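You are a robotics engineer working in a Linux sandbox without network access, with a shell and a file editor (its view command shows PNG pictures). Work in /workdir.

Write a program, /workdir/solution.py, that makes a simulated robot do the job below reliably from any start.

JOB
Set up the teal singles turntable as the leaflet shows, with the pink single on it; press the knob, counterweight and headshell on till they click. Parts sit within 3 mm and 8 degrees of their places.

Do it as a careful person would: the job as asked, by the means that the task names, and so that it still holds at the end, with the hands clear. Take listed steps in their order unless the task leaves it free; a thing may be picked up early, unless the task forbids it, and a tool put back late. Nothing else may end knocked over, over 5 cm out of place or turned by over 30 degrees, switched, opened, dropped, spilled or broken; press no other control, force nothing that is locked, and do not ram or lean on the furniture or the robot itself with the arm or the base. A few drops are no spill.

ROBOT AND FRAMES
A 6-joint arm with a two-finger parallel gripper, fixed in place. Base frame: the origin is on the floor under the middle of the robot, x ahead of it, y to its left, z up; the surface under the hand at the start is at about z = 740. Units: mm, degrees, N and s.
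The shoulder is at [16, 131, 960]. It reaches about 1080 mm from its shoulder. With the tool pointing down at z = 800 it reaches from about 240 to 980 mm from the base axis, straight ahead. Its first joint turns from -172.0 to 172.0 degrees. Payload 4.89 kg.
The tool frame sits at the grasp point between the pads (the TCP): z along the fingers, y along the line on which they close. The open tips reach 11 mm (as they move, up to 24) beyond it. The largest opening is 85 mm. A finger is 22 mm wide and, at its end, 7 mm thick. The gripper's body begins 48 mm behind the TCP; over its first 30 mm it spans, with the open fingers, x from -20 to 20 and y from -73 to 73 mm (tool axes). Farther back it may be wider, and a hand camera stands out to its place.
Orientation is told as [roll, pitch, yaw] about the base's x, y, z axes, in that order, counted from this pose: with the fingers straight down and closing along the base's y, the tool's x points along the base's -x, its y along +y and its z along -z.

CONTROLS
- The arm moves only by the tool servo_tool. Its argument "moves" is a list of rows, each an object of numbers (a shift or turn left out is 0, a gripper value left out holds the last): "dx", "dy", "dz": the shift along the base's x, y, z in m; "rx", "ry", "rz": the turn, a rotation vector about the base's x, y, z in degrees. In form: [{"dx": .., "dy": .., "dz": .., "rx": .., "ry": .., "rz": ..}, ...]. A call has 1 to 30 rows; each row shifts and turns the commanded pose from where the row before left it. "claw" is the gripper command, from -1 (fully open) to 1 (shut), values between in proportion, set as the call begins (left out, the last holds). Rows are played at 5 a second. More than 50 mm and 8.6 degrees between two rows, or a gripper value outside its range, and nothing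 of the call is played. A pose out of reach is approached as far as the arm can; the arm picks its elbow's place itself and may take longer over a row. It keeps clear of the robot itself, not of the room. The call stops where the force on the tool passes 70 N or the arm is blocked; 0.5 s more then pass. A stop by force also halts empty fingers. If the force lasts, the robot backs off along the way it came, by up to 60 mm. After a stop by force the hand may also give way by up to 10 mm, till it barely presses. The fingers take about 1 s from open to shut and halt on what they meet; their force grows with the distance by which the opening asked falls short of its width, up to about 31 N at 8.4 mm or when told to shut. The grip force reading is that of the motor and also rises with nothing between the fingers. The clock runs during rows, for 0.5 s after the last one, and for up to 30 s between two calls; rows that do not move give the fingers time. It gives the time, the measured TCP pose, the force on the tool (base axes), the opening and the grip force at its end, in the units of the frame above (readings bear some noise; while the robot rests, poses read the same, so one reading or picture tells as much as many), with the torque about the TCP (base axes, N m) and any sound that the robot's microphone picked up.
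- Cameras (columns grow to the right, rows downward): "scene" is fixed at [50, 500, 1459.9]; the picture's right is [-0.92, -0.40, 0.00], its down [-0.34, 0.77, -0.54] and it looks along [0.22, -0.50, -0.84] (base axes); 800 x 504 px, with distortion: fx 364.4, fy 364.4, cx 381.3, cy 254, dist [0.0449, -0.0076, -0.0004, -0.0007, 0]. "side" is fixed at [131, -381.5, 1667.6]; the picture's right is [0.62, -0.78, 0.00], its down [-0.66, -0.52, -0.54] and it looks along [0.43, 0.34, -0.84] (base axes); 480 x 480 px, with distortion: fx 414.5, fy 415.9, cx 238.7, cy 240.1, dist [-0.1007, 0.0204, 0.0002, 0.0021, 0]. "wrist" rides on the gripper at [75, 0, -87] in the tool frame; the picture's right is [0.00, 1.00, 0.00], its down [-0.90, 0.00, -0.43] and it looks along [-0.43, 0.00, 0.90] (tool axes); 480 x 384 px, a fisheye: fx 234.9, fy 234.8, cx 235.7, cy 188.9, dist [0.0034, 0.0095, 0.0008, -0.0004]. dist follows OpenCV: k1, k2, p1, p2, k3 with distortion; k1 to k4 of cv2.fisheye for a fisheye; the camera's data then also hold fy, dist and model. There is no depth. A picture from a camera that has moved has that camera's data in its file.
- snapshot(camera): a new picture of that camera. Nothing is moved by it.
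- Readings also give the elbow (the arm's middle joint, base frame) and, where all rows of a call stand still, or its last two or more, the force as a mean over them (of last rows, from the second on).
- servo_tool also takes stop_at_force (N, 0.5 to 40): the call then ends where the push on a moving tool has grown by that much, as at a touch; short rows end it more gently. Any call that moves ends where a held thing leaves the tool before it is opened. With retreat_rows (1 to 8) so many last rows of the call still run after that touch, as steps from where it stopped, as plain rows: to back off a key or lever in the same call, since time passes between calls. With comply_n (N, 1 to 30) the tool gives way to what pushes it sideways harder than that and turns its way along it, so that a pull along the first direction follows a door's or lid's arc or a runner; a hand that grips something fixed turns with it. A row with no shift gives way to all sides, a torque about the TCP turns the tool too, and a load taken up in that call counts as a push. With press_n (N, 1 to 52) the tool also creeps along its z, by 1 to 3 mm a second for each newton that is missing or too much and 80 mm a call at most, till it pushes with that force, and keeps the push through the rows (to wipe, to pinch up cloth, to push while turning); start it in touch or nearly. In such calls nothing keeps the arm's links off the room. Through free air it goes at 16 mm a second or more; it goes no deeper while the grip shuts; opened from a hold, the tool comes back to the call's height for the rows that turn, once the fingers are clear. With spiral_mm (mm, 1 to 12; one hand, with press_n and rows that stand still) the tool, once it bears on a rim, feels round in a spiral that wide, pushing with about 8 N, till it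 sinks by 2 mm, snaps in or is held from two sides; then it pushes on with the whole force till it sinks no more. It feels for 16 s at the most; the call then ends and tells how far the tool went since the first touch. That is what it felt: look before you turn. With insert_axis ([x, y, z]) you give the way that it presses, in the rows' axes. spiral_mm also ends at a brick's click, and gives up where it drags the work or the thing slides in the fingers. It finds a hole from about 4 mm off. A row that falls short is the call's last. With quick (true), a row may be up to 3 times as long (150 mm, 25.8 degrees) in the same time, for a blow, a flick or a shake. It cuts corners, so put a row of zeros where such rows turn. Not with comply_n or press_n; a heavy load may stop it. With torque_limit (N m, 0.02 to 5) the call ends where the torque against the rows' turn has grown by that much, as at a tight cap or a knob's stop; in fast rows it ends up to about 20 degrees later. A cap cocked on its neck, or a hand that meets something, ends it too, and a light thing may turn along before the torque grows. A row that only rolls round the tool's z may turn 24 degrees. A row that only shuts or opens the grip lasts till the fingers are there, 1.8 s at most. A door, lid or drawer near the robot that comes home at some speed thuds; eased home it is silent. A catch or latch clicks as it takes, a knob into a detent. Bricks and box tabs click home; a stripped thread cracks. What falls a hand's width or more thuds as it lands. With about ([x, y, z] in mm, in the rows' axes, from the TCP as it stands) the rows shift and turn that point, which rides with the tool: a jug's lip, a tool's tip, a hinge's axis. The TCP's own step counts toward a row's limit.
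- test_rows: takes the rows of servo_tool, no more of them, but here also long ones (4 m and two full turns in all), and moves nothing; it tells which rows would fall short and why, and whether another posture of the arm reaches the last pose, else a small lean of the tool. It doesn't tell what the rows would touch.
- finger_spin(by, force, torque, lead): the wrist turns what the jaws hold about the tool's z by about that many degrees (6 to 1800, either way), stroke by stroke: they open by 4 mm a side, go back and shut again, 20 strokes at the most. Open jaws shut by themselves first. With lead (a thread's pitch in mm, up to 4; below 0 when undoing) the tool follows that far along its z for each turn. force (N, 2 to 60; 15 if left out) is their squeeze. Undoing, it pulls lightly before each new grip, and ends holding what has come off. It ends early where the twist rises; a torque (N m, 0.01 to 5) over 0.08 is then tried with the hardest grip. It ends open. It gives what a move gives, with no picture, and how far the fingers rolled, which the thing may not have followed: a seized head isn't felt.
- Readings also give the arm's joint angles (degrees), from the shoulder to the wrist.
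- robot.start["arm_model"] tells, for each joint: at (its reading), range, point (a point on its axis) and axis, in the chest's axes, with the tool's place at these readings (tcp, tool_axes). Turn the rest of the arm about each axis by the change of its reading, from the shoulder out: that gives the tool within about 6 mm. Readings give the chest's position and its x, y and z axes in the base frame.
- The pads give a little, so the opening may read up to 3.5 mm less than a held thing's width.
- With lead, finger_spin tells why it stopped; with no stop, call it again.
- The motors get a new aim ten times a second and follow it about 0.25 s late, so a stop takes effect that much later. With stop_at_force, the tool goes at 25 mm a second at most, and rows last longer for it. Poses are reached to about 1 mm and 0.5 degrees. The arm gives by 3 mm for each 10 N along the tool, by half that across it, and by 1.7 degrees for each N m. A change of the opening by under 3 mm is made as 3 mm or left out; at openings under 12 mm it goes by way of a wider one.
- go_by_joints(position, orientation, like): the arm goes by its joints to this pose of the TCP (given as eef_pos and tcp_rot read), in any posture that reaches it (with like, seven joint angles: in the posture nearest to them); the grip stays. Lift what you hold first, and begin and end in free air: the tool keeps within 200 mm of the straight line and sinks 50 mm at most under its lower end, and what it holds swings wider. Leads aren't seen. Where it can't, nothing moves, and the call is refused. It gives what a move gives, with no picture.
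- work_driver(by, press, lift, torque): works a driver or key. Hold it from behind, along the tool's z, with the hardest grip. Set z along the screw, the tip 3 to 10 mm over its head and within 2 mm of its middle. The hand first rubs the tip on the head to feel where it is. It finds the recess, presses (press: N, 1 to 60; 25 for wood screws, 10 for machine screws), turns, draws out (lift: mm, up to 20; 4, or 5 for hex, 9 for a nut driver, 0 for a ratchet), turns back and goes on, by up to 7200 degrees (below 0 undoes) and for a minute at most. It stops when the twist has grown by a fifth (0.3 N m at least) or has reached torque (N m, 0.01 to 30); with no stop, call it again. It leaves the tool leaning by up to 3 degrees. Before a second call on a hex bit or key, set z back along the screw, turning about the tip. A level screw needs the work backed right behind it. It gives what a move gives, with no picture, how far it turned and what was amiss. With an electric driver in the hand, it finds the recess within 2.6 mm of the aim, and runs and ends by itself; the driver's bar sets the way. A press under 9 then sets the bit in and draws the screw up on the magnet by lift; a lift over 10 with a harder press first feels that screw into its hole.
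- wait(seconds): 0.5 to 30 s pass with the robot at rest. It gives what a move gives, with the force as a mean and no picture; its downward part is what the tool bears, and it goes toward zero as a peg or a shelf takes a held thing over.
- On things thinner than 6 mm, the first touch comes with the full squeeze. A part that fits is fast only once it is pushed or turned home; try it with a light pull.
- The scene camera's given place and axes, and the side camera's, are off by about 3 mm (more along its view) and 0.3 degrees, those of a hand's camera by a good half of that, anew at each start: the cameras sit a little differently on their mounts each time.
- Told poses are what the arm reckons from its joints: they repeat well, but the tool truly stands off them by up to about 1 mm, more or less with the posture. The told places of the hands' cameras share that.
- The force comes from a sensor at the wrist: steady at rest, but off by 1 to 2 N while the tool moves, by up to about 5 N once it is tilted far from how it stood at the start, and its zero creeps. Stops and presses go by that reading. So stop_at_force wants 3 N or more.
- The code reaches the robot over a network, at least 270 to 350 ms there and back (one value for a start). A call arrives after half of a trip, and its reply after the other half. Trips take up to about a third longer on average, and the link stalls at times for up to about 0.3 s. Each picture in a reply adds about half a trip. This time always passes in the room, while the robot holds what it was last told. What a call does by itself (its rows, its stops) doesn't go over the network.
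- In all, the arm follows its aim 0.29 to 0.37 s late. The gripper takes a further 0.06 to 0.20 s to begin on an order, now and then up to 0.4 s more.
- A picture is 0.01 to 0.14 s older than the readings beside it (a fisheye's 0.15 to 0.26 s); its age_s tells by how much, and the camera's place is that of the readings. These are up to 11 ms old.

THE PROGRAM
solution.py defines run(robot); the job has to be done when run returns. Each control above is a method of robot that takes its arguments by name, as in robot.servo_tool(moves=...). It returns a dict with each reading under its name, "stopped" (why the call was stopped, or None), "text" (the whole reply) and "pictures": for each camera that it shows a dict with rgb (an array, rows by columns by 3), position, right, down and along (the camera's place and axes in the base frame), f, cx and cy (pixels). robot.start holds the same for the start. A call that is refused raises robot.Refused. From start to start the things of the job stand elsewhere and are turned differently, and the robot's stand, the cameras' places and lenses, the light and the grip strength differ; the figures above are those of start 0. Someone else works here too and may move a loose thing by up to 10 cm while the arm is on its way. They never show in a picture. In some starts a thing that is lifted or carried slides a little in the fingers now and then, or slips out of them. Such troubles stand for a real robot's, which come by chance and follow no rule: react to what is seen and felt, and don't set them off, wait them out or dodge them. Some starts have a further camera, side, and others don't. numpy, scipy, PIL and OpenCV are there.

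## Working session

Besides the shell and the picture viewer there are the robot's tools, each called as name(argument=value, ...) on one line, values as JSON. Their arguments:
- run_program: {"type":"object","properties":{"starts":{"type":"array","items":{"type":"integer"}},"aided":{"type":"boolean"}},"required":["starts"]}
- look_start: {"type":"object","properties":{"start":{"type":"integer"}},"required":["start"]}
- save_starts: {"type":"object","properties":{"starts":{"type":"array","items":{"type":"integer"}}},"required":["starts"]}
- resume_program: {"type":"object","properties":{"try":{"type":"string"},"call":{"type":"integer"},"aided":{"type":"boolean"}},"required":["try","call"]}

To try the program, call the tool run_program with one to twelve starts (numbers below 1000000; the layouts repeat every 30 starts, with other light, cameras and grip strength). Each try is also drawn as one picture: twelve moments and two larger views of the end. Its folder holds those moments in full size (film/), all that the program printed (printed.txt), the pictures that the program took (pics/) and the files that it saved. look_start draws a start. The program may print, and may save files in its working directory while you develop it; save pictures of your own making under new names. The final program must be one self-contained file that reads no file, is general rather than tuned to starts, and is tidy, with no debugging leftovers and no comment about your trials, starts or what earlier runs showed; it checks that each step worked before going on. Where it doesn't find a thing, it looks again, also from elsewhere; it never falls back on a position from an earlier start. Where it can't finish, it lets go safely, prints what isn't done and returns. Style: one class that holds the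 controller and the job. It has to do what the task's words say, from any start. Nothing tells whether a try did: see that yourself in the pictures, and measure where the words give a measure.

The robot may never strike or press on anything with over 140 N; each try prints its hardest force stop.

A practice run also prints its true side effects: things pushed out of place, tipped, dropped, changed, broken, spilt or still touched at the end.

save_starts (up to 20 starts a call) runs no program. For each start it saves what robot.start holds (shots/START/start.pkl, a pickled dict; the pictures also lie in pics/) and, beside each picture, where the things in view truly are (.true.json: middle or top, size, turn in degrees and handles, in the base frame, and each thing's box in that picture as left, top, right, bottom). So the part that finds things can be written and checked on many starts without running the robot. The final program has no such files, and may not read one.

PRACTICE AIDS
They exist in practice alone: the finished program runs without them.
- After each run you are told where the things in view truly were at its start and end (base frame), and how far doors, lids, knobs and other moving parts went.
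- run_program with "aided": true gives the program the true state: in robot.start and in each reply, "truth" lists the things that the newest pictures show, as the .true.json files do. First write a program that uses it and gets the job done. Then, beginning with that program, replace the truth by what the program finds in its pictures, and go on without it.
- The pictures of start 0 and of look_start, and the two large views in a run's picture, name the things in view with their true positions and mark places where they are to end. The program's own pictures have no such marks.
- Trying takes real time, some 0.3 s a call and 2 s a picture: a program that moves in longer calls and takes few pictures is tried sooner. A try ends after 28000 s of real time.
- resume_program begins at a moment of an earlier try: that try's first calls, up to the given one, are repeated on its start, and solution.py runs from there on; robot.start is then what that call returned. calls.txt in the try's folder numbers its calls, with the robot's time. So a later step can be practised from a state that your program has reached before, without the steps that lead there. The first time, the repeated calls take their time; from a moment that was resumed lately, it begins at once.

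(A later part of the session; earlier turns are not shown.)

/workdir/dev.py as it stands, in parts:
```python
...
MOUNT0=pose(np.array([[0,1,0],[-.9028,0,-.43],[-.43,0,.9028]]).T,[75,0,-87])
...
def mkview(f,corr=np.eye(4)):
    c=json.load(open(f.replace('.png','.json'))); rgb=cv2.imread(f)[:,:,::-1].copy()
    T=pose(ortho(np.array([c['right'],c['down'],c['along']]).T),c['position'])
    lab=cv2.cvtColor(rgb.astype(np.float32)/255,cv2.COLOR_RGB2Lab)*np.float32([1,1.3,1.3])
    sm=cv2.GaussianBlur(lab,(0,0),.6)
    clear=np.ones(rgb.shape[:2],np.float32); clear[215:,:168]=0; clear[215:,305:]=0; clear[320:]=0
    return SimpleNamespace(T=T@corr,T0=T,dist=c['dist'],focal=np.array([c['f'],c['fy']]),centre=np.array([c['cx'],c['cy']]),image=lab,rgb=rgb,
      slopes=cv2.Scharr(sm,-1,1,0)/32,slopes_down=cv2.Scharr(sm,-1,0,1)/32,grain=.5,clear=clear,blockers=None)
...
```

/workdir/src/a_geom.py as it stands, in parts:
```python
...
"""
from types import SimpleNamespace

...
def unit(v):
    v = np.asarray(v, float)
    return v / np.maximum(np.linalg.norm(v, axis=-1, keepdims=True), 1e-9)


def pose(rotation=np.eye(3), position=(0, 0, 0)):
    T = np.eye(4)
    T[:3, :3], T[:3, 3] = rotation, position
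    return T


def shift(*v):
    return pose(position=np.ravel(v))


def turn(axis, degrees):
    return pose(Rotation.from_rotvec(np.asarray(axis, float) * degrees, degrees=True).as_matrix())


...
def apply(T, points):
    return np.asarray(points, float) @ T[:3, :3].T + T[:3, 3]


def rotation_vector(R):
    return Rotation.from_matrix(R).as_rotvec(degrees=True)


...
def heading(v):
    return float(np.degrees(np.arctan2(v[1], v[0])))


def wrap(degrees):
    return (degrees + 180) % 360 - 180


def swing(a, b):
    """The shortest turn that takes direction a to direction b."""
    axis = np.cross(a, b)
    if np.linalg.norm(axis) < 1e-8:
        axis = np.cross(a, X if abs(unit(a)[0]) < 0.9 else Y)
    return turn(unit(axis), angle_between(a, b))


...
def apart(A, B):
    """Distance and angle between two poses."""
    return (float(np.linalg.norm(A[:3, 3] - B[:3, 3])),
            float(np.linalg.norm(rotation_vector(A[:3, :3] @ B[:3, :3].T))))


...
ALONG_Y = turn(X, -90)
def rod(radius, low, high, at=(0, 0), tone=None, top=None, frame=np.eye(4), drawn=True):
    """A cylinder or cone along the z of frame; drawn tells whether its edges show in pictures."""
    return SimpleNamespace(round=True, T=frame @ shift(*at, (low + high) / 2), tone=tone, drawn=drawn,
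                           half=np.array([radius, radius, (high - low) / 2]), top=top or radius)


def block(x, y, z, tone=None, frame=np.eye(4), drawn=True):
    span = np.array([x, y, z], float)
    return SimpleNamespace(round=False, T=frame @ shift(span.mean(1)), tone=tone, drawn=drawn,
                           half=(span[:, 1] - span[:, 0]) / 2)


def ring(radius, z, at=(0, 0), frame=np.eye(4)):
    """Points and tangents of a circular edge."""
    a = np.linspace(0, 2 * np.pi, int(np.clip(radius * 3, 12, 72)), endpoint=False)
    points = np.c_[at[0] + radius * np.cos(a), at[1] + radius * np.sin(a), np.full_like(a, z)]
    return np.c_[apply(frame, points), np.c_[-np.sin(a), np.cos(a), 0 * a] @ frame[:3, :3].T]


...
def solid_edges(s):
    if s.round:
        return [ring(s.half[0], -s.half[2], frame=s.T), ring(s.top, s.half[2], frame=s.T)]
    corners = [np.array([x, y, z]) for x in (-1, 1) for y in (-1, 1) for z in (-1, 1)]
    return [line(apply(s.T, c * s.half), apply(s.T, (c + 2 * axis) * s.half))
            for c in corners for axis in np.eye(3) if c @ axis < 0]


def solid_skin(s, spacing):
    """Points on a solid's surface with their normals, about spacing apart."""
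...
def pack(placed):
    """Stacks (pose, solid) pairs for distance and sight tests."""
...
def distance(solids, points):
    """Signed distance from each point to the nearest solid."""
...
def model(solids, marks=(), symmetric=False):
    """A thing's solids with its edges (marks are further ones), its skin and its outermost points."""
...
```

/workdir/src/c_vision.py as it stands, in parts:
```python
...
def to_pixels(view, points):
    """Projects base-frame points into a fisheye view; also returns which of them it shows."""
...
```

```bash
cd /workdir; cat runs/006_start9/printed.txt | head -70
```

```text
-0.5 4.4 64.4 0.1
0 6.3 42.4 0.0
0.3 8.1 30.4 0.1
0.6 10.1 17.2 0.0
0.8 11.8 8.8 0.0
1 13.8 0.0 30.1
0.7 15.7 12.7 0.1
-1 18.3 84.8 0.0
shut {'t': 20.4, 'stopped': None, 'eef_pos': [500.2, -99.9, 900.1], 'tcp_rot': [0.0, -0.1, -0.1], 'wrist_force': [0.6, -0.2, -0.1], 'finger_gap': 0.0, 'grip_force': 29.7, 'joint angles': [-30.1, 3.0, 0.0, 125.1, 128.2, 89.9, -30.0]}
t: 25.0
eef_pos: [499.4, -100.0, 763.8]
tcp_rot: [0.0, -0.1, -0.1]
wrist_force: [0.2, 0.6, 1.7]
wrist_torque: [-0.06, 0.01, -0.01]
finger_gap: 0.0
grip_force: 30.0
joint angles: [-30.2, 21.3, 0.0, 132.0, 153.4, 89.9, -30.0]
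elbow: [197.1, -71.2, 1356.1]
joints allow a turn about the tool's z of: [200.0, -140.0]
chest position: [-0.0, 0.0, 960.0]
chest axes: [[1.0, 0.0, 0.0], [0.0, 1.0, 0.0], [0.0, 0.0, 1.0]]
stopped in row 9: the force on the tool changed by as much as was asked; the commanded pose now lies on the row's line, as far along as the tool got
zero {'t': 26.5, 'stopped': None, 'eef_pos': [499.4, -100.0, 763.8], 'tcp_rot': [0.0, -0.1, -0.1], 'wrist_force': [0.1, 0.4, 0.2], 'finger_gap': 0.0, 'grip_force': 29.6, 'joint angles': [-30.2, 21.3, 0.0, 132.1, 153.4, 89.9, -30.0]}
down1 {'t': 28.1, 'stopped': None, 'eef_pos': [499.5, -100.0, 763.8], 'tcp_rot': [0.0, -0.1, -0.1], 'wrist_force': [-0.7, 1.0, 5.8], 'finger_gap': 0.0, 'grip_force': 29.6, 'joint angles': [-30.1, 21.3, 0.0, 132.0, 153.4, 89.9, -30.0]}
down1 {'t': 29.6, 'stopped': None, 'eef_pos': [499.4, -100.0, 763.7], 'tcp_rot': [0.0, -0.1, -0.1], 'wrist_force': [-2.0, 1.5, 11.4], 'finger_gap': 0.0, 'grip_force': 29.5, 'joint angles': [-30.1, 21.3, 0.0, 132.0, 153.4, 89.9, -30.0]}
zero {'t': 31.2, 'stopped': None, 'eef_pos': [499.5, -100.0, 763.7], 'tcp_rot': [0.0, -0.1, -0.1], 'wrist_force': [-1.8, 1.8, 11.4], 'finger_gap': 0.0, 'grip_force': 29.7, 'joint angles': [-30.1, 21.3, 0.0, 132.0, 153.4, 89.9, -30.0]}
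up2 {'t': 32.7, 'stopped': None, 'eef_pos': [499.5, -100.0, 763.8], 'tcp_rot': [0.0, -0.1, -0.1], 'wrist_force': [-0.9, 1.0, 5.7], 'finger_gap': 0.0, 'grip_force': 29.7, 'joint angles': [-30.1, 21.3, 0.0, 132.0, 153.4, 89.9, -30.0]}
up20 {'t': 34.3, 'stopped': None, 'eef_pos': [499.7, -100.2, 781.9], 'tcp_rot': [0.0, -0.1, -0.1], 'wrist_force': [-0.3, -0.4, -0.2], 'finger_gap': 0.0, 'grip_force': 29.5, 'joint angles': [-30.1, 18.4, 0.0, 131.6, 150.0, 89.9, -30.0]}
x+.3 {'t': 35.8, 'stopped': None, 'eef_pos': [499.7, -100.2, 781.8], 'tcp_rot': [0.0, -0.1, -0.1], 'wrist_force': [-0.3, -0.4, -0.2], 'finger_gap': 0.0, 'grip_force': 29.7, 'joint angles': [-30.1, 18.5, 0.0, 131.6, 150.0, 89.9, -30.0]}
x+.3 {'t': 37.4, 'stopped': None, 'eef_pos': [499.7, -100.1, 781.8], 'tcp_rot': [0.0, -0.1, -0.1], 'wrist_force': [-0.3, -0.2, -0.2], 'finger_gap': 0.0, 'grip_force': 30.1, 'joint angles': [-30.1, 18.5, 0.0, 131.6, 150.0, 89.9, -30.0]}
x+.3 {'t': 39.0, 'stopped': None, 'eef_pos': [500.4, -100.9, 781.7], 'tcp_rot': [0.0, -0.1, -0.1], 'wrist_force': [-0.2, 0.1, 0.2], 'finger_gap': 0.0, 'grip_force': 30.1, 'joint angles': [-30.2, 18.5, 0.0, 131.4, 150.0, 89.9, -30.1]}
up20 h1 {'t': 40.3, 'stopped': None, 'eef_pos': [500.8, -100.1, 801.5], 'tcp_rot': [0.0, -0.1, -0.1], 'wrist_force': [0.1, 0.2, 0.3], 'finger_gap': 0.0, 'grip_force': 30.0, 'joint angles': [-30.0, 15.5, 0.0, 130.7, 146.3, 89.9, -29.9]}
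wait {'t': 41.6, 'stopped': None, 'eef_pos': [500.9, -100.1, 801.4], 'tcp_rot': [0.0, -0.1, -0.1], 'wrist_force': [-0.2, 0.0, 0.4], 'finger_gap': 0.0, 'grip_force': 29.3, 'joint angles': [-30.0, 15.6, 0.0, 130.7, 146.3, 89.9, -29.9]}
up h0 {'t': 43.4, 'stopped': None, 'eef_pos': [500.5, -99.9, 981.6], 'tcp_rot': [0.0, -0.2, -0.1], 'wrist_force': [-0.2, 0.4, -0.7], 'finger_gap': 0.0, 'grip_force': 30.2, 'joint angles': [-30.1, -3.6, 0.0, 117.8, 114.4, 89.9, -30.0]}
wait {'t': 44.6, 'stopped': None, 'eef_pos': [500.5, -99.9, 981.5], 'tcp_rot': [0.0, -0.1, -0.1], 'wrist_force': [-0.1, 0.8, -0.7], 'finger_gap': 0.0, 'grip_force': 29.7, 'joint angles': [-30.1, -3.6, 0.0, 117.7, 114.2, 89.9, -30.0]}
{'stopped': None, 'text': 'every row is in reach', 'every row is in reach': '', 'pictures': {}}
{'stopped': None, 'text': 'would fall short: row 1 (row 1: joint 3 at its end (1 is at the shoulder); short by 7.0 mm and 0.0 degrees; no clear posture reaches the last pose from here; it does with the tool turned by [21.0, -21.0, 0.0] degrees about the base axes)', 'would fall short': 'row 1 (row 1: joint 3 at its end (1 is at the shoulder); short by 7.0 mm and 0.0 degrees; no clear posture reaches the last pose from here; it does with the tool turned by [21.0, -21.0, 0.0] degrees about the base axes)', 'pictures': {}}
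t: 49.2
eef_pos: [650.0, -99.6, 1050.3]
tcp_rot: [80.2, 0.0, -90.0]
wrist_force: [3.6, -3.7, 3.3]
wrist_torque: [0.16, 0.54, 0.52]
finger_gap: 0.0
grip_force: 29.3
joint angles: [-37.3, 2.8, 0.0, 117.0, 17.6, -53.3, -97.4]
elbow: [81.0, -7.0, 1384.0]
chest position: [-0.0, 0.0, 960.0]
chest axes: [[1.0, 0.0, 0.0], [0.0, 1.0, 0.0], [0.0, 0.0, 1.0]]
(10, 0.6) {'t': 57.0, 'stopped': "stopped in row 17: the force on the tool changed by as much as was asked; the commanded pose now lies on the row's line, as far along as the tool got", 'eef_pos': [520.8, -330.2, 791.1], 'tcp_rot': [79.7, 0.1, -110.0], 'wrist_force': [2.6, -4.5, 2.7], 'finger_gap': 16.8, 'grip_force': 0.1, 'joint angles': [-69.4, 34.7, 0.0, 130.3, 59.5, -41.7, -101.7]}
(10, 1) {'t': 65.1, 'stopped': "stopped in row 18: the force on the tool changed by as much as was asked; the commanded pose now lies on the row's line, as far along as the tool got", 'eef_pos': [520.2, -329.7, 788.4], 'tcp_rot': [79.5, 0.1, -110.0], 'wrist_force': [2.6, -4.4, 2.2], 'finger_gap': 0.0, 'grip_force': 30.5, 'joint angles': [-69.4, 35.0, 0.0, 130.3, 59.4, -41.7, -101.9]}
(0, 1) {'t': 72.9, 'stopped': "stopped in row 15: the force on the tool changed by as much as was asked; the commanded pose now lies on the row's line, as far along as the tool got", 'eef_pos': [519.6, -329.8, 800.7], 'tcp_rot': [89.5, -0.1, -109.9], 'wrist_force': [3.1, -4.5, 3.1], 'finger_gap': 0.0, 'grip_force': 30.2, 'joint angles': [-70.1, 38.7, 0.0, 134.4, 82.3, -39.9, -90.6]}
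(20, 0.6) {'t': 81.9, 'stopped': "stopped in row 21: the force on the tool changed by as much as was asked; the commanded pose now lies on the row's line, as far along as the tool got", 'eef_pos': [520.0, -329.8, 777.4], 'tcp_rot': [70.2, 0.0, -109.8], 'wrist_force': [2.8, -3.9, 2.7], 'finger_gap': 16.8, 'grip_force': 0.2, 'joint angles': [-68.1, 33.6, 0.0, 125.7, 40.8, -45.4, -110.9]}
(15, 0.6) {'t': 90.2, 'stopped': "stopped in row 19: the force on the tool changed by as much as was asked; the commanded pose now lies on the row's line, as far along as the tool got", 'eef_pos': [519.9, -329.8, 783.4], 'tcp_rot': [74.3, 0.0, -110.2], 'wrist_force': [2.8, -4.4, 2.7], 'finger_gap': 16.8, 'grip_force': 0.0, 'joint angles': [-68.7, 33.8, 0.0, 128.0, 48.8, -43.8, -107.0]}
```

```bash
cd /workdir; cat > src/b_models.py <<'E'


# ---------------------------------------------------------------- the things of the job

TABLE_Z, BOARD_Z, DECK_Z = 740.0, 750.0, 790.0
SPINDLE, WHEEL_PIN, KNOB_SHAFT, POST, REST = (-40, 0), (-40, 55), (58, -86), (95, 50), (95, -30)
TUBE_Z = 31.5
ON_TUBE = dict(at=(0, -TUBE_Z), frame=ALONG_Y)

MODELS = {
    'board': model(
        [block((-170, 170), (-420, 420), (-10, 0), 'felt'), block((-105, -65), (335, 375), (0, 28), drawn=False),
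         rod(36, 0, 45, (62, -300), drawn=False), rod(17.5, 45, 50, (62, -300), drawn=False),
         rod(4, 0, 16, (-68, -245), drawn=False), block((-78, -58), (-329, -321), (0, 28), drawn=False),
         block((-141, -136), (-214, -196), (0, 2.5), drawn=False),
         block((-120, -115), (-214, -196), (0, 2.5), drawn=False)]),
    'base': model(
        [block((-140, 140), (-110, 110), (-40, 0), 'teal', drawn=False), rod(10, 0, 1, SPINDLE, 'gold'),
         rod(2.25, 0, 9, (-40, 36.5)), rod(2.9, 0, 9, WHEEL_PIN), rod(3, 0, 10, KNOB_SHAFT),
         rod(13, 0, 10, POST, 'black'), rod(5, 10, 34, POST), rod(3.8, 0, 33, REST, 'black'),
         block((86, 104), (-33, -27), (33, 37), drawn=False), block((84, 89), (-33, -27), (37, 48), drawn=False),
         block((101, 106), (-33, -27), (37, 48), drawn=False)],
        [ring(4, 1, SPINDLE)]),
    'hub': model([rod(25, 0, 9, tone='gold'), rod(3.4, 9, 31), rod(3.9, -24, 0)], symmetric=True),
    'wheel': model([rod(15, 0, 10)], [ring(r, z) for r in (11.1, 3.1) for z in (0, 10)], symmetric=True),
    'platter': model([rod(75, 0, 16)],
                     [ring(61.1, 16), ring(3.5, 16), ring(15.7, 16, (43, 0)), ring(15.7, 16, (-43, 0))]),
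    'adapter': model([rod(18.7, 0, 8, tone='orange'), rod(18.7, 8, 13, tone='orange', top=14)],
                     [ring(3.5, 13), ring(3.5, 0)], symmetric=True),
    'knob': model([rod(11, 0, 16, tone='cream')], [ring(3.5, 0)], symmetric=True),
    'tonearm': model([rod(10.5, 0, 40, tone='black'), rod(6.3, 10, 20, tone='black', **ON_TUBE),
                      rod(3.8, 20, 41, tone='steel', **ON_TUBE), rod(3.8, -104, -10, tone='steel', **ON_TUBE),
                      block((-5.5, 5.5), (-115, -104), (TUBE_Z - 5.5, TUBE_Z + 5.5), 'black')]),
    'headshell': model([block((-8, 8), (-36, -8), (1, 4.6), 'black'), block((-7.6, 7.6), (-33.3, -8.8), (-12, 1), 'red'),
                        block((-6, 6), (-8, 0), (-5, 4.6), 'black'), block((-2.5, 2.5), (0, 7.7), (-2.2, 2.8))]),
    'weight': model([rod(13, -9, 9, tone='steel')], [ring(5, -9), ring(5, 9)], symmetric=True),
    'single': model([rod(87.5, 0, 2)], [ring(44.8, 2), ring(19, 2)], symmetric=True),
}
LEAFLET = block((0, 400), (-300, 250), (-20, 320), frame=shift(186, 0, -10) @ turn(Y, 29.5))
TABLE = block((150, 1500), (-1200, 1500), (TABLE_Z - 100, TABLE_Z))


# ---------------------------------------------------------------- the hand and the arm

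DOWN = pose(np.diag([-1.0, 1, -1]))
HAND_CAMERA = shift(75, 0, -87) @ turn(Y, -25.5) @ turn(Z, 90)


def tip_reach(gap):
    """How far the finger tips stand beyond the TCP at an opening."""
    return float(np.sqrt(57.5 ** 2 - (gap / 2 - 5.7) ** 2) - 33)


def finger_solids(gap):
    tip, y = tip_reach(gap), gap / 2
    solids = []
    for side in (np.eye(4), turn(Z, 180)):
        solids += [block((-11, 11), (y, y + 7.5), (tip - 38, tip), frame=side),
                   block((-8, 8), (y + 7, y + 13), (tip - 38, tip - 14), frame=side),
                   block((-14, 14), (y + 1, y + 15), (tip - 52, tip - 36), frame=side)]
        for width, a, b in ((14, (y + 12, tip - 45), (y + 25.5, tip - 51)),
                            (12, (y + 25.5, tip - 51), (55 + gap * 0.085, -63.5 - gap * 0.27)),
                            (19.5, (y + 7.5, tip - 44.5), (13.2, -77.5))):
            run = np.array([0, b[0] - a[0], b[1] - a[1]])
            solids.append(block((-width, width), (-6, 6), (-5, np.linalg.norm(run) + 5),
                                frame=side @ shift(0, *a) @ swing(Z, run)))
    return solids


PALM = [block((-32, 32), (-38, 38), (-100, -62)), rod(44, -190, -95), block((-62, -38), (-20, 20), (-135, -92)),
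        block((-17, 17), (-17, 17), (-28, 2), frame=HAND_CAMERA), block((40, 80), (-8, 8), (-135, -100))]


@lru_cache(None)
def hand(gap):
    """The hand at an opening (whole mm): its solids, and points all over it."""
    solids = finger_solids(gap)
    points = [e[:, :3] for s in solids[:2] + solids[6:8] for e in solid_edges(s)]
    points += [solid_skin(s, 5 if i % 6 == 0 else 9)[:, :3] for i, s in enumerate(solids)]
    points += [e[::3, :3] for s in solids + PALM for e in solid_edges(s)] + [solid_skin(s, 20)[:, :3] for s in PALM]
    points = np.vstack(points)
    _, keep = np.unique(np.round(points / np.where(points[:, 2:] > -10, 2.5, 9)), axis=0, return_index=True)
    return SimpleNamespace(solids=solids + PALM[:2], points=points[keep])


SHOULDER = np.array([60.0, 0, 960])
UPPER_ARM, FOREARM, SIDESTEP, WRIST, TOOL = 425.0, 392.0, 134.0, 100.0, 242.0
JOINT_RANGE = np.array([[-168, 168], [-93, 110], [3, 162], [-62, 269], [-165, 165], [-171, 171]])


def arm_pose(joints):
    """The tool's pose at six joint angles, and the centres of the wrist's housings."""
    q1, q2, q3, q4, q5, q6 = np.radians(joints)
    out, left = np.array([np.cos(q1), np.sin(q1), 0]), np.array([-np.sin(q1), np.cos(q1), 0])
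    elbow = SHOULDER + UPPER_ARM * (np.sin(q2) * out + np.cos(q2) * Z)
    wrist = elbow + FOREARM * (np.sin(q2 + q3) * out + np.cos(q2 + q3) * Z)
    link = np.cos(q2 + q3 - q4) * out - np.sin(q2 + q3 - q4) * Z
    z = np.cos(q5) * left + np.sin(q5) * np.cross(left, link)
    x = -np.cos(q6) * link - np.sin(q6) * np.cross(z, link)
    knuckle = wrist + SIDESTEP * left + WRIST * link
    housings = np.array([wrist, wrist + SIDESTEP / 2 * left, wrist + SIDESTEP * left, knuckle, knuckle - 20 * z])
    return pose(np.c_[x, np.cross(z, x), z], knuckle + TOOL * z), housings


def arm_joints(T, wrist=1):
    """Joint angles for a tool pose with the wrist bent the usual way (1) or flipped (-1); None if out of reach."""
    x, z = T[:3, 0], T[:3, 2]
    knuckle = T[:3, 3] - TOOL * z - SHOULDER
    if np.hypot(*knuckle[:2]) < 260:
        return None
    q1 = np.arctan2(knuckle[1], knuckle[0]) - np.arcsin(SIDESTEP / np.hypot(*knuckle[:2]))
    out, left = np.array([np.cos(q1), np.sin(q1), 0]), np.array([-np.sin(q1), np.cos(q1), 0])
    link = wrist * unit(np.cross(z, left))
    ahead, up = (knuckle - WRIST * link) @ np.c_[out, Z]
    cosine = (ahead ** 2 + up ** 2 - UPPER_ARM ** 2 - FOREARM ** 2) / (2 * UPPER_ARM * FOREARM)
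    if abs(cosine) > 1:
        return None
    q3 = np.arccos(cosine)
    q2 = np.arctan2(ahead, up) - np.arctan2(FOREARM * np.sin(q3), UPPER_ARM + FOREARM * cosine)
    joints = np.degrees([q1, q2, q3, q2 + q3 - np.arctan2(-link[2], link @ out),
                         wrist * np.arccos(np.clip(z @ left, -1, 1)), np.arctan2(-x @ np.cross(z, link), -x @ link)])
    joints[3] = wrap(joints[3] - 100) + 100
    within = (joints >= JOINT_RANGE[:, 0]).all() and (joints <= JOINT_RANGE[:, 1]).all()
    return joints if within and abs(joints[4]) > 12 else None


def tool_at(position, yaw=0.0, pitch=0.0):
    """The tool pointing down, leant away from its camera by pitch and then turned by yaw."""
    return shift(position) @ turn(Z, yaw) @ turn(Y, -pitch) @ DOWN
E
sed -i 's/^from types import SimpleNamespace/from functools import lru_cache\nfrom types import SimpleNamespace/' src/a_geom.py
cat > t3.py <<'E'
from dev import *
print(HAND_CAMERA.round(3),MOUNT0.round(3))
for q in ([18.7, -0.4, 98.9, 98.5, 90.0, 18.7],[-37.3, 2.8, 117.0, 17.6, -53.3, -97.4],[-68.1, 33.6, 125.7, 40.8, -45.4, -110.9]):
    T=arm_pose(q)[0]; print(T[:3,3].round(1),Rotation.from_matrix(T[:3,:3]@DOWN[:3,:3]).as_euler('xyz',degrees=True).round(1),arm_joints(T,np.sign(q[4])).round(1))
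print([len(hand(g).points) for g in (0,30,85)],[ (len(m.edges),len(m.skin)) for m in MODELS.values()])
for g,p in ((17,10),(0,10.5),(0,.5),(17,20),(17,15.7)):
    print(apply(turn(Y,p)@turn(Y,90),hand(g).points@np.array([[0,1,0],[-1,0,0],[0,0,1]]))[:,2].min())
v=mkview('runs/005_start9/pics/'+sorted(os.listdir('runs/005_start9/pics'))[7]); v.T=HAND_CAMERA; v.T0=v.T
im=cv2.resize(v.rgb[:,:,::-1],None,fx=2.5,fy=2.5)
for s in hand(85).solids:
  for e in solid_edges(s):
    for p in to_pixels(v,e[:,:3])[0]: cv2.circle(im,tuple(int(x) for x in p*2.5+.75),1,(0,0,255),-1)
cv2.imwrite('v/a.png',im[450:])
E
python3 t3.py
```

```text
[[  0.     -0.903  -0.431  75.   ]
 [  1.      0.      0.      0.   ]
 [  0.     -0.431   0.903 -87.   ]
 [  0.      0.      0.      1.   ]] [[  0.     -0.903  -0.43   75.   ]
 [  1.      0.      0.      0.   ]
 [  0.     -0.43    0.903 -87.   ]
 [  0.      0.      0.      1.   ]]
[ 476.2  282.3 1085. ] [0. 0. 0.] [18.7 -0.4 98.9 98.5 90.  18.7]
[ 650.   -99.2 1050.9] [ 80.2  -0.  -90. ] [-37.3   2.8 117.   17.6 -53.3 -97.4]
[ 520.1 -329.7  777.2] [  70.1   -0.  -109.8] [ -68.1   33.6  125.7   40.8  -45.4 -110.9]
[1040, 1079, 951] [(208, 1267), (276, 1997), (192, 1075), (180, 376), (322, 1499), (234, 415), (78, 306), (194, 447), (224, 428), (108, 391), (273, 1321)]
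-49.5308566898441
-47.90543172759164
-59.30345861541438
-35.72258798808646
-41.81857345098188
```

View /workdir/v/a.png

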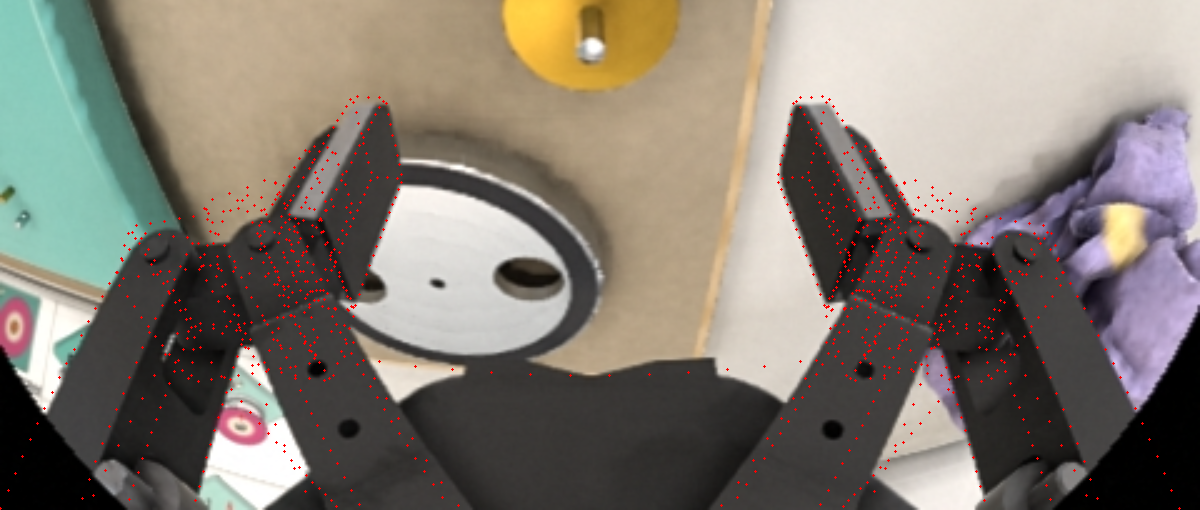

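```bash
cd /workdir; sed -i 's/(55 + gap \* 0.085, -63.5/(56.5 + gap * 0.07, -63.5/; s/(14, (y + 12, tip - 45), (y + 25.5, tip - 51))/(12, (y + 12, tip - 47), (y + 25.5, tip - 52))/' src/b_models.py
cat > collect.py <<'E'


class Collect:
    def __init__(self, robot):
        self.robot, self.state = robot, robot.start
        self.aim = self.tool
        self.where = {}
        self.extra = []
        self.log = []
        self.truth = {}

    @property
    def tool(self):
        R = Rotation.from_euler('xyz', self.state['tcp_rot'], degrees=True).as_matrix()
        return pose(R @ DOWN[:3, :3], self.state['eef_pos'])

    def world(self):
        placed = [(T, s) for name, T in self.where.items() for s in MODELS[name].solids]
        if 'board' in self.where:
            placed.append((self.where['board'], LEAFLET))
        return pack(placed + [(np.eye(4), TABLE)] + self.extra)

    def follow(self, poses):
        rows, at = [], self.aim
        for goal in poses:
            d, a = apart(at, goal)
            n = int(max(d / 48, a / 8.4)) + 1
            v, r = (goal[:3, 3] - at[:3, 3]) / n / 1000, rotation_vector(goal[:3, :3] @ at[:3, :3].T) / n
            rows += [dict(zip(('dx', 'dy', 'dz', 'rx', 'ry', 'rz'), map(float, [*v, *r])))] * n
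            at = goal
        rows += [{'dx': 0.0}]
        for i in range(0, len(rows), 30):
            self.state = self.robot.servo_tool(moves=rows[i:i + 30])
            if self.state['stopped']:
                print('stopped', self.state['stopped'])
        self.aim = at
        if apart(at, self.tool)[0] > 1.5:
            print('off', apart(at, self.tool)); self.aim = self.tool

    def travel(self, goal):
        world, start = self.world(), self.aim
        q0, q1 = arm_joints(start), arm_joints(goal)
        for lift in (0, 20, 45, 80, 120):
            A, B = shift(0, 0, lift) @ start, shift(0, 0, lift) @ goal
            n = int(max(apart(A, B)[0] / 47, np.abs(q1 - q0)[5] / 8, apart(A, B)[1] / 8)) + 1
            path = [pose(arm_pose(q0 + t * (q1 - q0))[0][:3, :3], A[:3, 3] + t * (B[:3, 3] - A[:3, 3])) for t in np.linspace(0, 1, n + 1)]
            if min(distance(world, apply(T, hand(85).points)).min() for T in path) > 10:
                break
        self.follow(path[0 if lift else 1:] + ([goal] if lift else []))

    def snap(self, tag):
        r = self.robot.snapshot(camera='wrist')
        for t in r.get('truth', []):
            self.truth[t['name']] = t
        self.log.append(dict(tag=tag, tool=self.tool, truth=dict(self.truth), pos=r['pictures']['wrist']['position']))

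    def viewpoint(self, target, yaw, near=145):
        world = self.world()
        for dist in (near, near + 20, near + 45, near + 80):
            for pitch in (20, 5):
                T = tool_at((0, 0, 0), yaw, pitch)
                cam = T @ HAND_CAMERA
                T = shift(target - cam[:3, 3] - dist * cam[:3, 2]) @ T
                if arm_joints(T) is not None and distance(world, apply(T, hand(85).points)).min() > 15:
                    return T

    def run(self):
        import pickle
        self.follow([tool_at((610, 0, 1150), 0, 15)])
        self.snap('over')
        s = self.truth['small platter']['centre']
        bx, by = s[0] - 60, s[1] - 285
        for y in (480, 240, 0, -240, -480):
            T = tool_at((0, 0, 0), 0, 5)
            self.follow([shift(np.array([bx - 220, by + y, 1060]) - (T @ HAND_CAMERA)[:3, 3]) @ T])
            self.snap('survey')
        self.where['board'] = shift(bx, by, 750)
        t = self.truth['singles turntable']
        self.where['base'] = shift(*t['centre'][:2], 790) @ turn(Z, t['yaw'])
        self.where['single'] = shift(*self.truth['pink vinyl single']['centre'][:2], 795)
        self.extra = [(shift(*self.truth[n]['centre'][:2], 0), rod(r, 740, 812 if r < 40 else 795)) for n, r in (('spindle hub', 28), ('short tonearm', 95))]
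        for name in ('short tonearm', 'cream speed knob', 'red headshell', 'tonearm counterweight', 'singles turntable', 'centre adapter', 'drive wheel', 'spindle hub', 'small platter'):
            c = np.array(self.truth[name]['centre'])
            yaws, near = (-65, 0, 65), 145
            if name == 'singles turntable':
                c = apply(self.where['base'], (30, 10, 5)); near = 190; yaws = (-90, -30, 30, 90)
            if name == 'short tonearm':
                near = 170
            if name == 'small platter':
                near, yaws = 180, (-40, 40)
            if self.log[-1]['tool'][0, 1] * -1 > 0:
                yaws = yaws[::-1]
            for yaw in yaws:
                T = self.viewpoint(c, heading(c) + yaw, near)
                if T is None:
                    T = self.viewpoint(c, heading(c) + yaw * .6, near)
                if T is not None:
                    self.travel(T)
                    self.snap(name)
        pickle.dump(self.log, open('log.pkl', 'wb'))
        print(len(self.log), self.state['t'])


def run(robot):
    Collect(robot).run()
E
cat src/[a-c]_*.py collect.py > solution.py
```

```text
(no output)
```

run_program(starts=[1,6,8,12,15,24], aided=true)

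```text
start 1: the program ran to its end; ended at 109 s after 66 calls; force stops 0; side effects: none; picture: runs/007_start1/film.png
truly, at the start (base frame, mm): singles turntable middle [753.0, 47.0, 794.0], turned 177.0 degrees; spindle hub middle [697.0, 545.0, 763.0], turned -15.0 degrees; drive wheel middle [560.0, 342.0, 745.0], turned -80.0 degrees; small platter middle [820.0, 385.0, 758.0], turned -82.0 degrees; centre adapter middle [586.0, 208.0, 755.0], turned 58.0 degrees; pink vinyl single middle [822.0, -200.0, 796.0], turned -90.0 degrees; short tonearm middle [678.0, -154.0, 762.0], turned -177.0 degrees; red headshell middle [630.0, -204.0, 758.0], turned -10.0 degrees; tonearm counterweight middle [632.0, -105.0, 763.0], turned 0.0 degrees; cream speed knob middle [692.0, -281.0, 758.0], turned 41.0 degrees; beige felt board middle [760.0, 100.0, 770.0], turned -90.0 degrees
truly, at the end (base frame, mm): singles turntable middle [753.0, 47.0, 794.0], turned 177.0 degrees; spindle hub middle [697.0, 545.0, 763.0], turned -15.0 degrees; drive wheel middle [560.0, 342.0, 745.0], turned -80.0 degrees; small platter middle [820.0, 385.0, 758.0], turned -82.0 degrees; centre adapter middle [586.0, 208.0, 755.0], turned 58.0 degrees; pink vinyl single middle [822.0, -200.0, 796.0], turned -90.0 degrees; short tonearm middle [678.0, -154.0, 762.0], turned -177.0 degrees; red headshell middle [630.0, -204.0, 758.0], turned -10.0 degrees; tonearm counterweight middle [632.0, -105.0, 763.0], turned 0.0 degrees; cream speed knob middle [692.0, -281.0, 758.0], turned 41.0 degrees; beige felt board middle [760.0, 100.0, 770.0], turned -90.0 degrees; lilac t-shirt middle [868.0, 757.0, 784.0], its own corners (two of the hem, then the upper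 outer ends) [[962.0, 765.0, 743.0], [858.0, 738.0, 742.0], [949.0, 886.0, 752.0], [937.0, 698.0, 741.0]], the middle of its top edge [758.0, 789.0, 744.0], 12% lying open; turntable leaflet middle [1059.0, 118.0, 873.0], turned -89.0 degrees
off (1.506614919227982, 0.10004617527205101)
off (1.8735822643565812, 0.2219991967309844)
33 108.1

start 6: the program ran to its end; ended at 106 s after 66 calls; force stops 0; side effects: none; picture: runs/007_start6/film.png
truly, at the start (base frame, mm): singles turntable middle [740.0, 52.0, 794.0], turned -90.0 degrees; spindle hub middle [684.0, 452.0, 771.0], turned -78.0 degrees; drive wheel middle [613.0, 431.0, 755.0], turned 47.0 degrees; small platter middle [819.0, 337.0, 758.0], turned -82.0 degrees; centre adapter middle [617.0, 244.0, 756.0], turned 36.0 degrees; pink vinyl single middle [822.0, -248.0, 796.0], turned -90.0 degrees; short tonearm middle [676.0, -201.0, 771.0], turned 5.0 degrees; red headshell middle [630.0, -252.0, 758.0], turned -10.0 degrees; tonearm counterweight middle [632.0, -153.0, 763.0], turned 0.0 degrees; cream speed knob middle [659.0, -360.0, 758.0], turned -55.0 degrees
truly, at the end (base frame, mm): singles turntable middle [740.0, 52.0, 794.0], turned -90.0 degrees; spindle hub middle [684.0, 452.0, 771.0], turned -78.0 degrees; drive wheel middle [613.0, 431.0, 755.0], turned 47.0 degrees; small platter middle [819.0, 337.0, 758.0], turned -82.0 degrees; centre adapter middle [617.0, 244.0, 756.0], turned 36.0 degrees; pink vinyl single middle [822.0, -248.0, 796.0], turned -90.0 degrees; short tonearm middle [676.0, -201.0, 771.0], turned 5.0 degrees; red headshell middle [630.0, -252.0, 758.0], turned -10.0 degrees; tonearm counterweight middle [632.0, -153.0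, 763.0], turned 0.0 degrees; cream speed knob middle [727.0, -341.0, 758.0], turned -60.0 degrees; beige felt board middle [760.0, 52.0, 770.0], turned -90.0 degrees; lilac t-shirt middle [868.0, 707.0, 784.0], its own corners (two of the hem, then the upper outer ends) [[962.0, 715.0, 743.0], [858.0, 688.0, 742.0], [949.0, 836.0, 752.0], [937.0, 648.0, 741.0]], the middle of its top edge [758.0, 739.0, 744.0], 12% lying open; turntable leaflet middle [1053.0, -15.0, 873.0], turned -91.0 degrees
off (1.6839263654375554, 0.30395071031556165)
off (1.9933460238411014, 0.38415802571843016)
33 105.8

start 8: the program ran to its end; ended at 109 s after 66 calls; force stops 0; side effects: none; picture: runs/007_start8/film.png
truly, at the start (base frame, mm): singles turntable middle [713.0, 132.0, 794.0], turned 89.0 degrees; spindle hub middle [624.0, 524.0, 768.0], turned -133.0 degrees; drive wheel middle [571.0, 422.0, 755.0], turned 48.0 degrees; small platter middle [770.0, 382.0, 758.0], turned -82.0 degrees; centre adapter middle [550.0, 160.0, 756.0], turned -171.0 degrees; pink vinyl single middle [770.0, -203.0, 796.0], turned -90.0 degrees; short tonearm middle [644.0, -352.0, 749.0], turned 1.0 degrees; red headshell middle [577.0, -206.0, 758.0], turned -10.0 degrees; tonearm counterweight middle [580.0, -107.0, 763.0], turned 0.0 degrees; cream speed knob middle [624.0, -141.0, 758.0], turned -48.0 degrees
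truly, at the end (base frame, mm): singles turntable middle [713.0, 132.0, 794.0], turned 89.0 degrees; spindle hub middle [624.0, 524.0, 768.0], turned -133.0 degrees; drive wheel middle [571.0, 422.0, 755.0], turned 48.0 degrees; small platter middle [770.0, 382.0, 758.0], turned -82.0 degrees; centre adapter middle [550.0, 160.0, 756.0], turned -171.0 degrees; pink vinyl single middle [770.0, -203.0, 796.0], turned -90.0 degrees; short tonearm middle [644.0, -352.0, 749.0], turned 1.0 degrees; red headshell middle [577.0, -206.0, 758.0], turned -10.0 degrees; tonearm counterweight middle [580.0, -107.0, 763.0], turned 0.0 degrees; cream speed knob middle [624.0, -141.0, 758.0], turned -48.0 degrees; beige felt board middle [709.0, 97.0, 770.0], turned -90.0 degrees; turntable leaflet middle [999.0, 35.0, 873.0], turned -89.0 degrees; lilac t-shirt middle [818.0, 758.0, 784.0], its own corners (two of the hem, then the upper outer ends) [[912.0, 766.0, 743.0], [807.0, 739.0, 742.0], [898.0, 887.0, 752.0], [887.0, 698.0, 741.0]], the middle of its top edge [708.0, 790.0, 744.0], 12% lying open
off (1.5222654030665421, 0.34933865980143297)
off (1.6812857890634079, 0.2696435542420639)
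off (2.0770079177192877, 0.4199051409776637)
33 108.1

start 12: the program ran to its end; ended at 112 s after 66 calls; force stops 0; side effects: none; picture: runs/007_start12/film.png
truly, at the start (base frame, mm): singles turntable middle [640.0, 50.0, 794.0], turned -90.0 degrees; spindle hub middle [589.0, 457.0, 778.0], turned -5.0 degrees; drive wheel middle [486.0, 364.0, 753.0], turned 67.0 degrees; small platter middle [720.0, 335.0, 758.0], turned -82.0 degrees; centre adapter middle [586.0, 341.0, 756.0], turned 126.0 degrees; pink vinyl single middle [722.0, -250.0, 796.0], turned -90.0 degrees; short tonearm middle [594.0, -167.0, 762.0], turned -177.0 degrees; red headshell middle [530.0, -254.0, 758.0], turned -10.0 degrees; tonearm counterweight middle [532.0, -155.0, 763.0], turned 0.0 degrees; cream speed knob middle [565.0, -333.0, 758.0], turned 59.0 degrees; beige felt board middle [660.0, 50.0, 770.0], turned -90.0 degrees
truly, at the end (base frame, mm): singles turntable middle [640.0, 50.0, 794.0], turned -90.0 degrees; spindle hub middle [589.0, 457.0, 778.0], turned -5.0 degrees; drive wheel middle [486.0, 364.0, 753.0], turned 67.0 degrees; small platter middle [720.0, 335.0, 758.0], turned -82.0 degrees; centre adapter middle [586.0, 341.0, 756.0], turned 126.0 degrees; pink vinyl single middle [722.0, -250.0, 796.0], turned -90.0 degrees; short tonearm middle [594.0, -167.0, 762.0], turned -177.0 degrees; red headshell middle [530.0, -254.0, 758.0], turned -10.0 degrees; tonearm counterweight middle [532.0, -155.0, 763.0], turned 0.0 degrees; cream speed knob middle [565.0, -333.0, 758.0], turned 59.0 degrees; beige felt board middle [660.0, 50.0, 770.0], turned -90.0 degrees; turntable leaflet middle [966.0, 40.0, 873.0],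 turned -90.0 degrees; lilac t-shirt middle [768.0, 708.0, 784.0], its own corners (two of the hem, then the upper outer ends) [[862.0, 716.0, 743.0], [757.0, 689.0, 742.0], [848.0, 837.0, 752.0], [837.0, 648.0, 741.0]], the middle of its top edge [658.0, 740.0, 744.0], 12% lying open
off (1.5420626754651083, 0.10573418164018344)
off (1.5318440945018663, 0.21789685379057996)
off (1.711741176935339, 0.3704633574499722)
33 111.4

start 15: the program ran to its end; ended at 103 s after 66 calls; force stops 0; side effects: none; picture: runs/007_start15/film.png
truly, at the start (base frame, mm): singles turntable middle [840.0, 50.0, 794.0], turned -90.0 degrees; spindle hub middle [777.0, 505.0, 761.0], turned -102.0 degrees; drive wheel middle [630.0, 354.0, 745.0], turned -92.0 degrees; small platter middle [920.0, 335.0, 758.0], turned -82.0 degrees; centre adapter middle [733.0, 238.0, 756.0], turned -107.0 degrees; pink vinyl single middle [922.0, -250.0, 796.0], turned -90.0 degrees; short tonearm middle [772.0, -386.0, 749.0], turned -7.0 degrees; red headshell middle [730.0, -254.0, 758.0], turned -10.0 degrees; tonearm counterweight middle [732.0, -155.0, 763.0], turned 0.0 degrees; cream speed knob middle [674.0, -363.0, 748.0], turned 116.0 degrees
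truly, at the end (base frame, mm): singles turntable middle [840.0, 50.0, 794.0], turned -90.0 degrees; spindle hub middle [777.0, 505.0, 761.0], turned -102.0 degrees; drive wheel middle [630.0, 354.0, 745.0], turned -92.0 degrees; small platter middle [920.0, 335.0, 758.0], turned -82.0 degrees; centre adapter middle [733.0, 238.0, 756.0], turned -107.0 degrees; pink vinyl single middle [922.0, -250.0, 796.0], turned -90.0 degrees; short tonearm middle [772.0, -386.0, 749.0], turned -7.0 degrees; red headshell middle [730.0, -254.0, 758.0], turned -10.0 degrees; tonearm counterweight middle [732.0, -155.0, 763.0], turned 0.0 degrees; cream speed knob middle [674.0, -363.0, 748.0], turned 116.0 degrees; beige felt board middle [860.0, 50.0, 770.0], turned -90.0 degrees; turntable leaflet middle [1147.0, 69.0, 873.0], turned -90.0 degrees; lilac t-shirt middle [968.0, 707.0, 784.0], its own corners (two of the hem, then the upper outer ends) [[1062.0, 715.0, 743.0], [958.0, 688.0, 742.0], [1049.0, 836.0, 752.0], [1037.0, 648.0, 741.0]], the middle of its top edge [858.0, 739.0, 744.0], 12% lying open
off (1.8662797144550203, 0.22095091530524202)
off (1.5411122062387237, 0.1557029052086909)
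33 102.8

start 24: the program ran to its end; ended at 112 s after 66 calls; force stops 0; side effects: none; picture: runs/007_start24/film.png
truly, at the start (base frame, mm): singles turntable middle [795.0, -53.0, 794.0], turned -2.0 degrees; spindle hub middle [725.0, 355.0, 782.0], turned -90.0 degrees; drive wheel middle [714.0, 426.0, 752.0], turned -8.0 degrees; small platter middle [870.0, 285.0, 758.0], turned -82.0 degrees; centre adapter middle [662.0, 119.0, 756.0], turned -173.0 degrees; pink vinyl single middle [872.0, -300.0, 796.0], turned -90.0 degrees; short tonearm middle [775.0, -441.0, 752.0], turned 101.0 degrees; red headshell middle [680.0, -304.0, 758.0], turned -10.0 degrees; tonearm counterweight middle [682.0, -205.0, 763.0], turned 0.0 degrees; cream speed knob middle [616.0, -277.0, 751.0], turned -89.0 degrees
truly, at the end (base frame, mm): singles turntable middle [795.0, -53.0, 794.0], turned -2.0 degrees; spindle hub middle [725.0, 355.0, 782.0], turned -90.0 degrees; drive wheel middle [714.0, 426.0, 752.0], turned -8.0 degrees; small platter middle [870.0, 285.0, 758.0], turned -82.0 degrees; centre adapter middle [662.0, 119.0, 756.0], turned -173.0 degrees; pink vinyl single middle [872.0, -300.0, 796.0], turned -90.0 degrees; short tonearm middle [775.0, -441.0, 752.0], turned 101.0 degrees; red headshell middle [680.0, -304.0, 758.0], turned -10.0 degrees; tonearm counterweight middle [682.0, -205.0, 763.0], turned 0.0 degrees; cream speed knob middle [616.0, -277.0, 751.0], turned -89.0 degrees; beige felt board middle [810.0, 0.0, 770.0], turned -90.0 degrees; turntable leaflet middle [1104.0, 51.0, 873.0], turned -90.0 degrees; lilac t-shirt middle [918.0, 658.0, 784.0], its own corners (two of the hem, then the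 upper outer ends) [[1012.0, 666.0, 743.0], [907.0, 639.0, 742.0], [998.0, 787.0, 752.0], [987.0, 598.0, 741.0]], the middle of its top edge [808.0, 690.0, 744.0], 12% lying open
off (1.5078807850662117, 0.22585754393423488)
off (1.5595237931532808, 0.36587577977870134)
33 111.5
```

```bash
cd /workdir; ls runs; ls runs/*start1/ 
```

```text
002_start1
004_start9
005_start9
006_start9
007_start1
007_start12
007_start15
007_start24
007_start6
007_start8
runs/002_start1/:
pics

runs/007_start1/:
calls.txt
film
film.png
log.pkl
pics
printed.txt
solution.py
```

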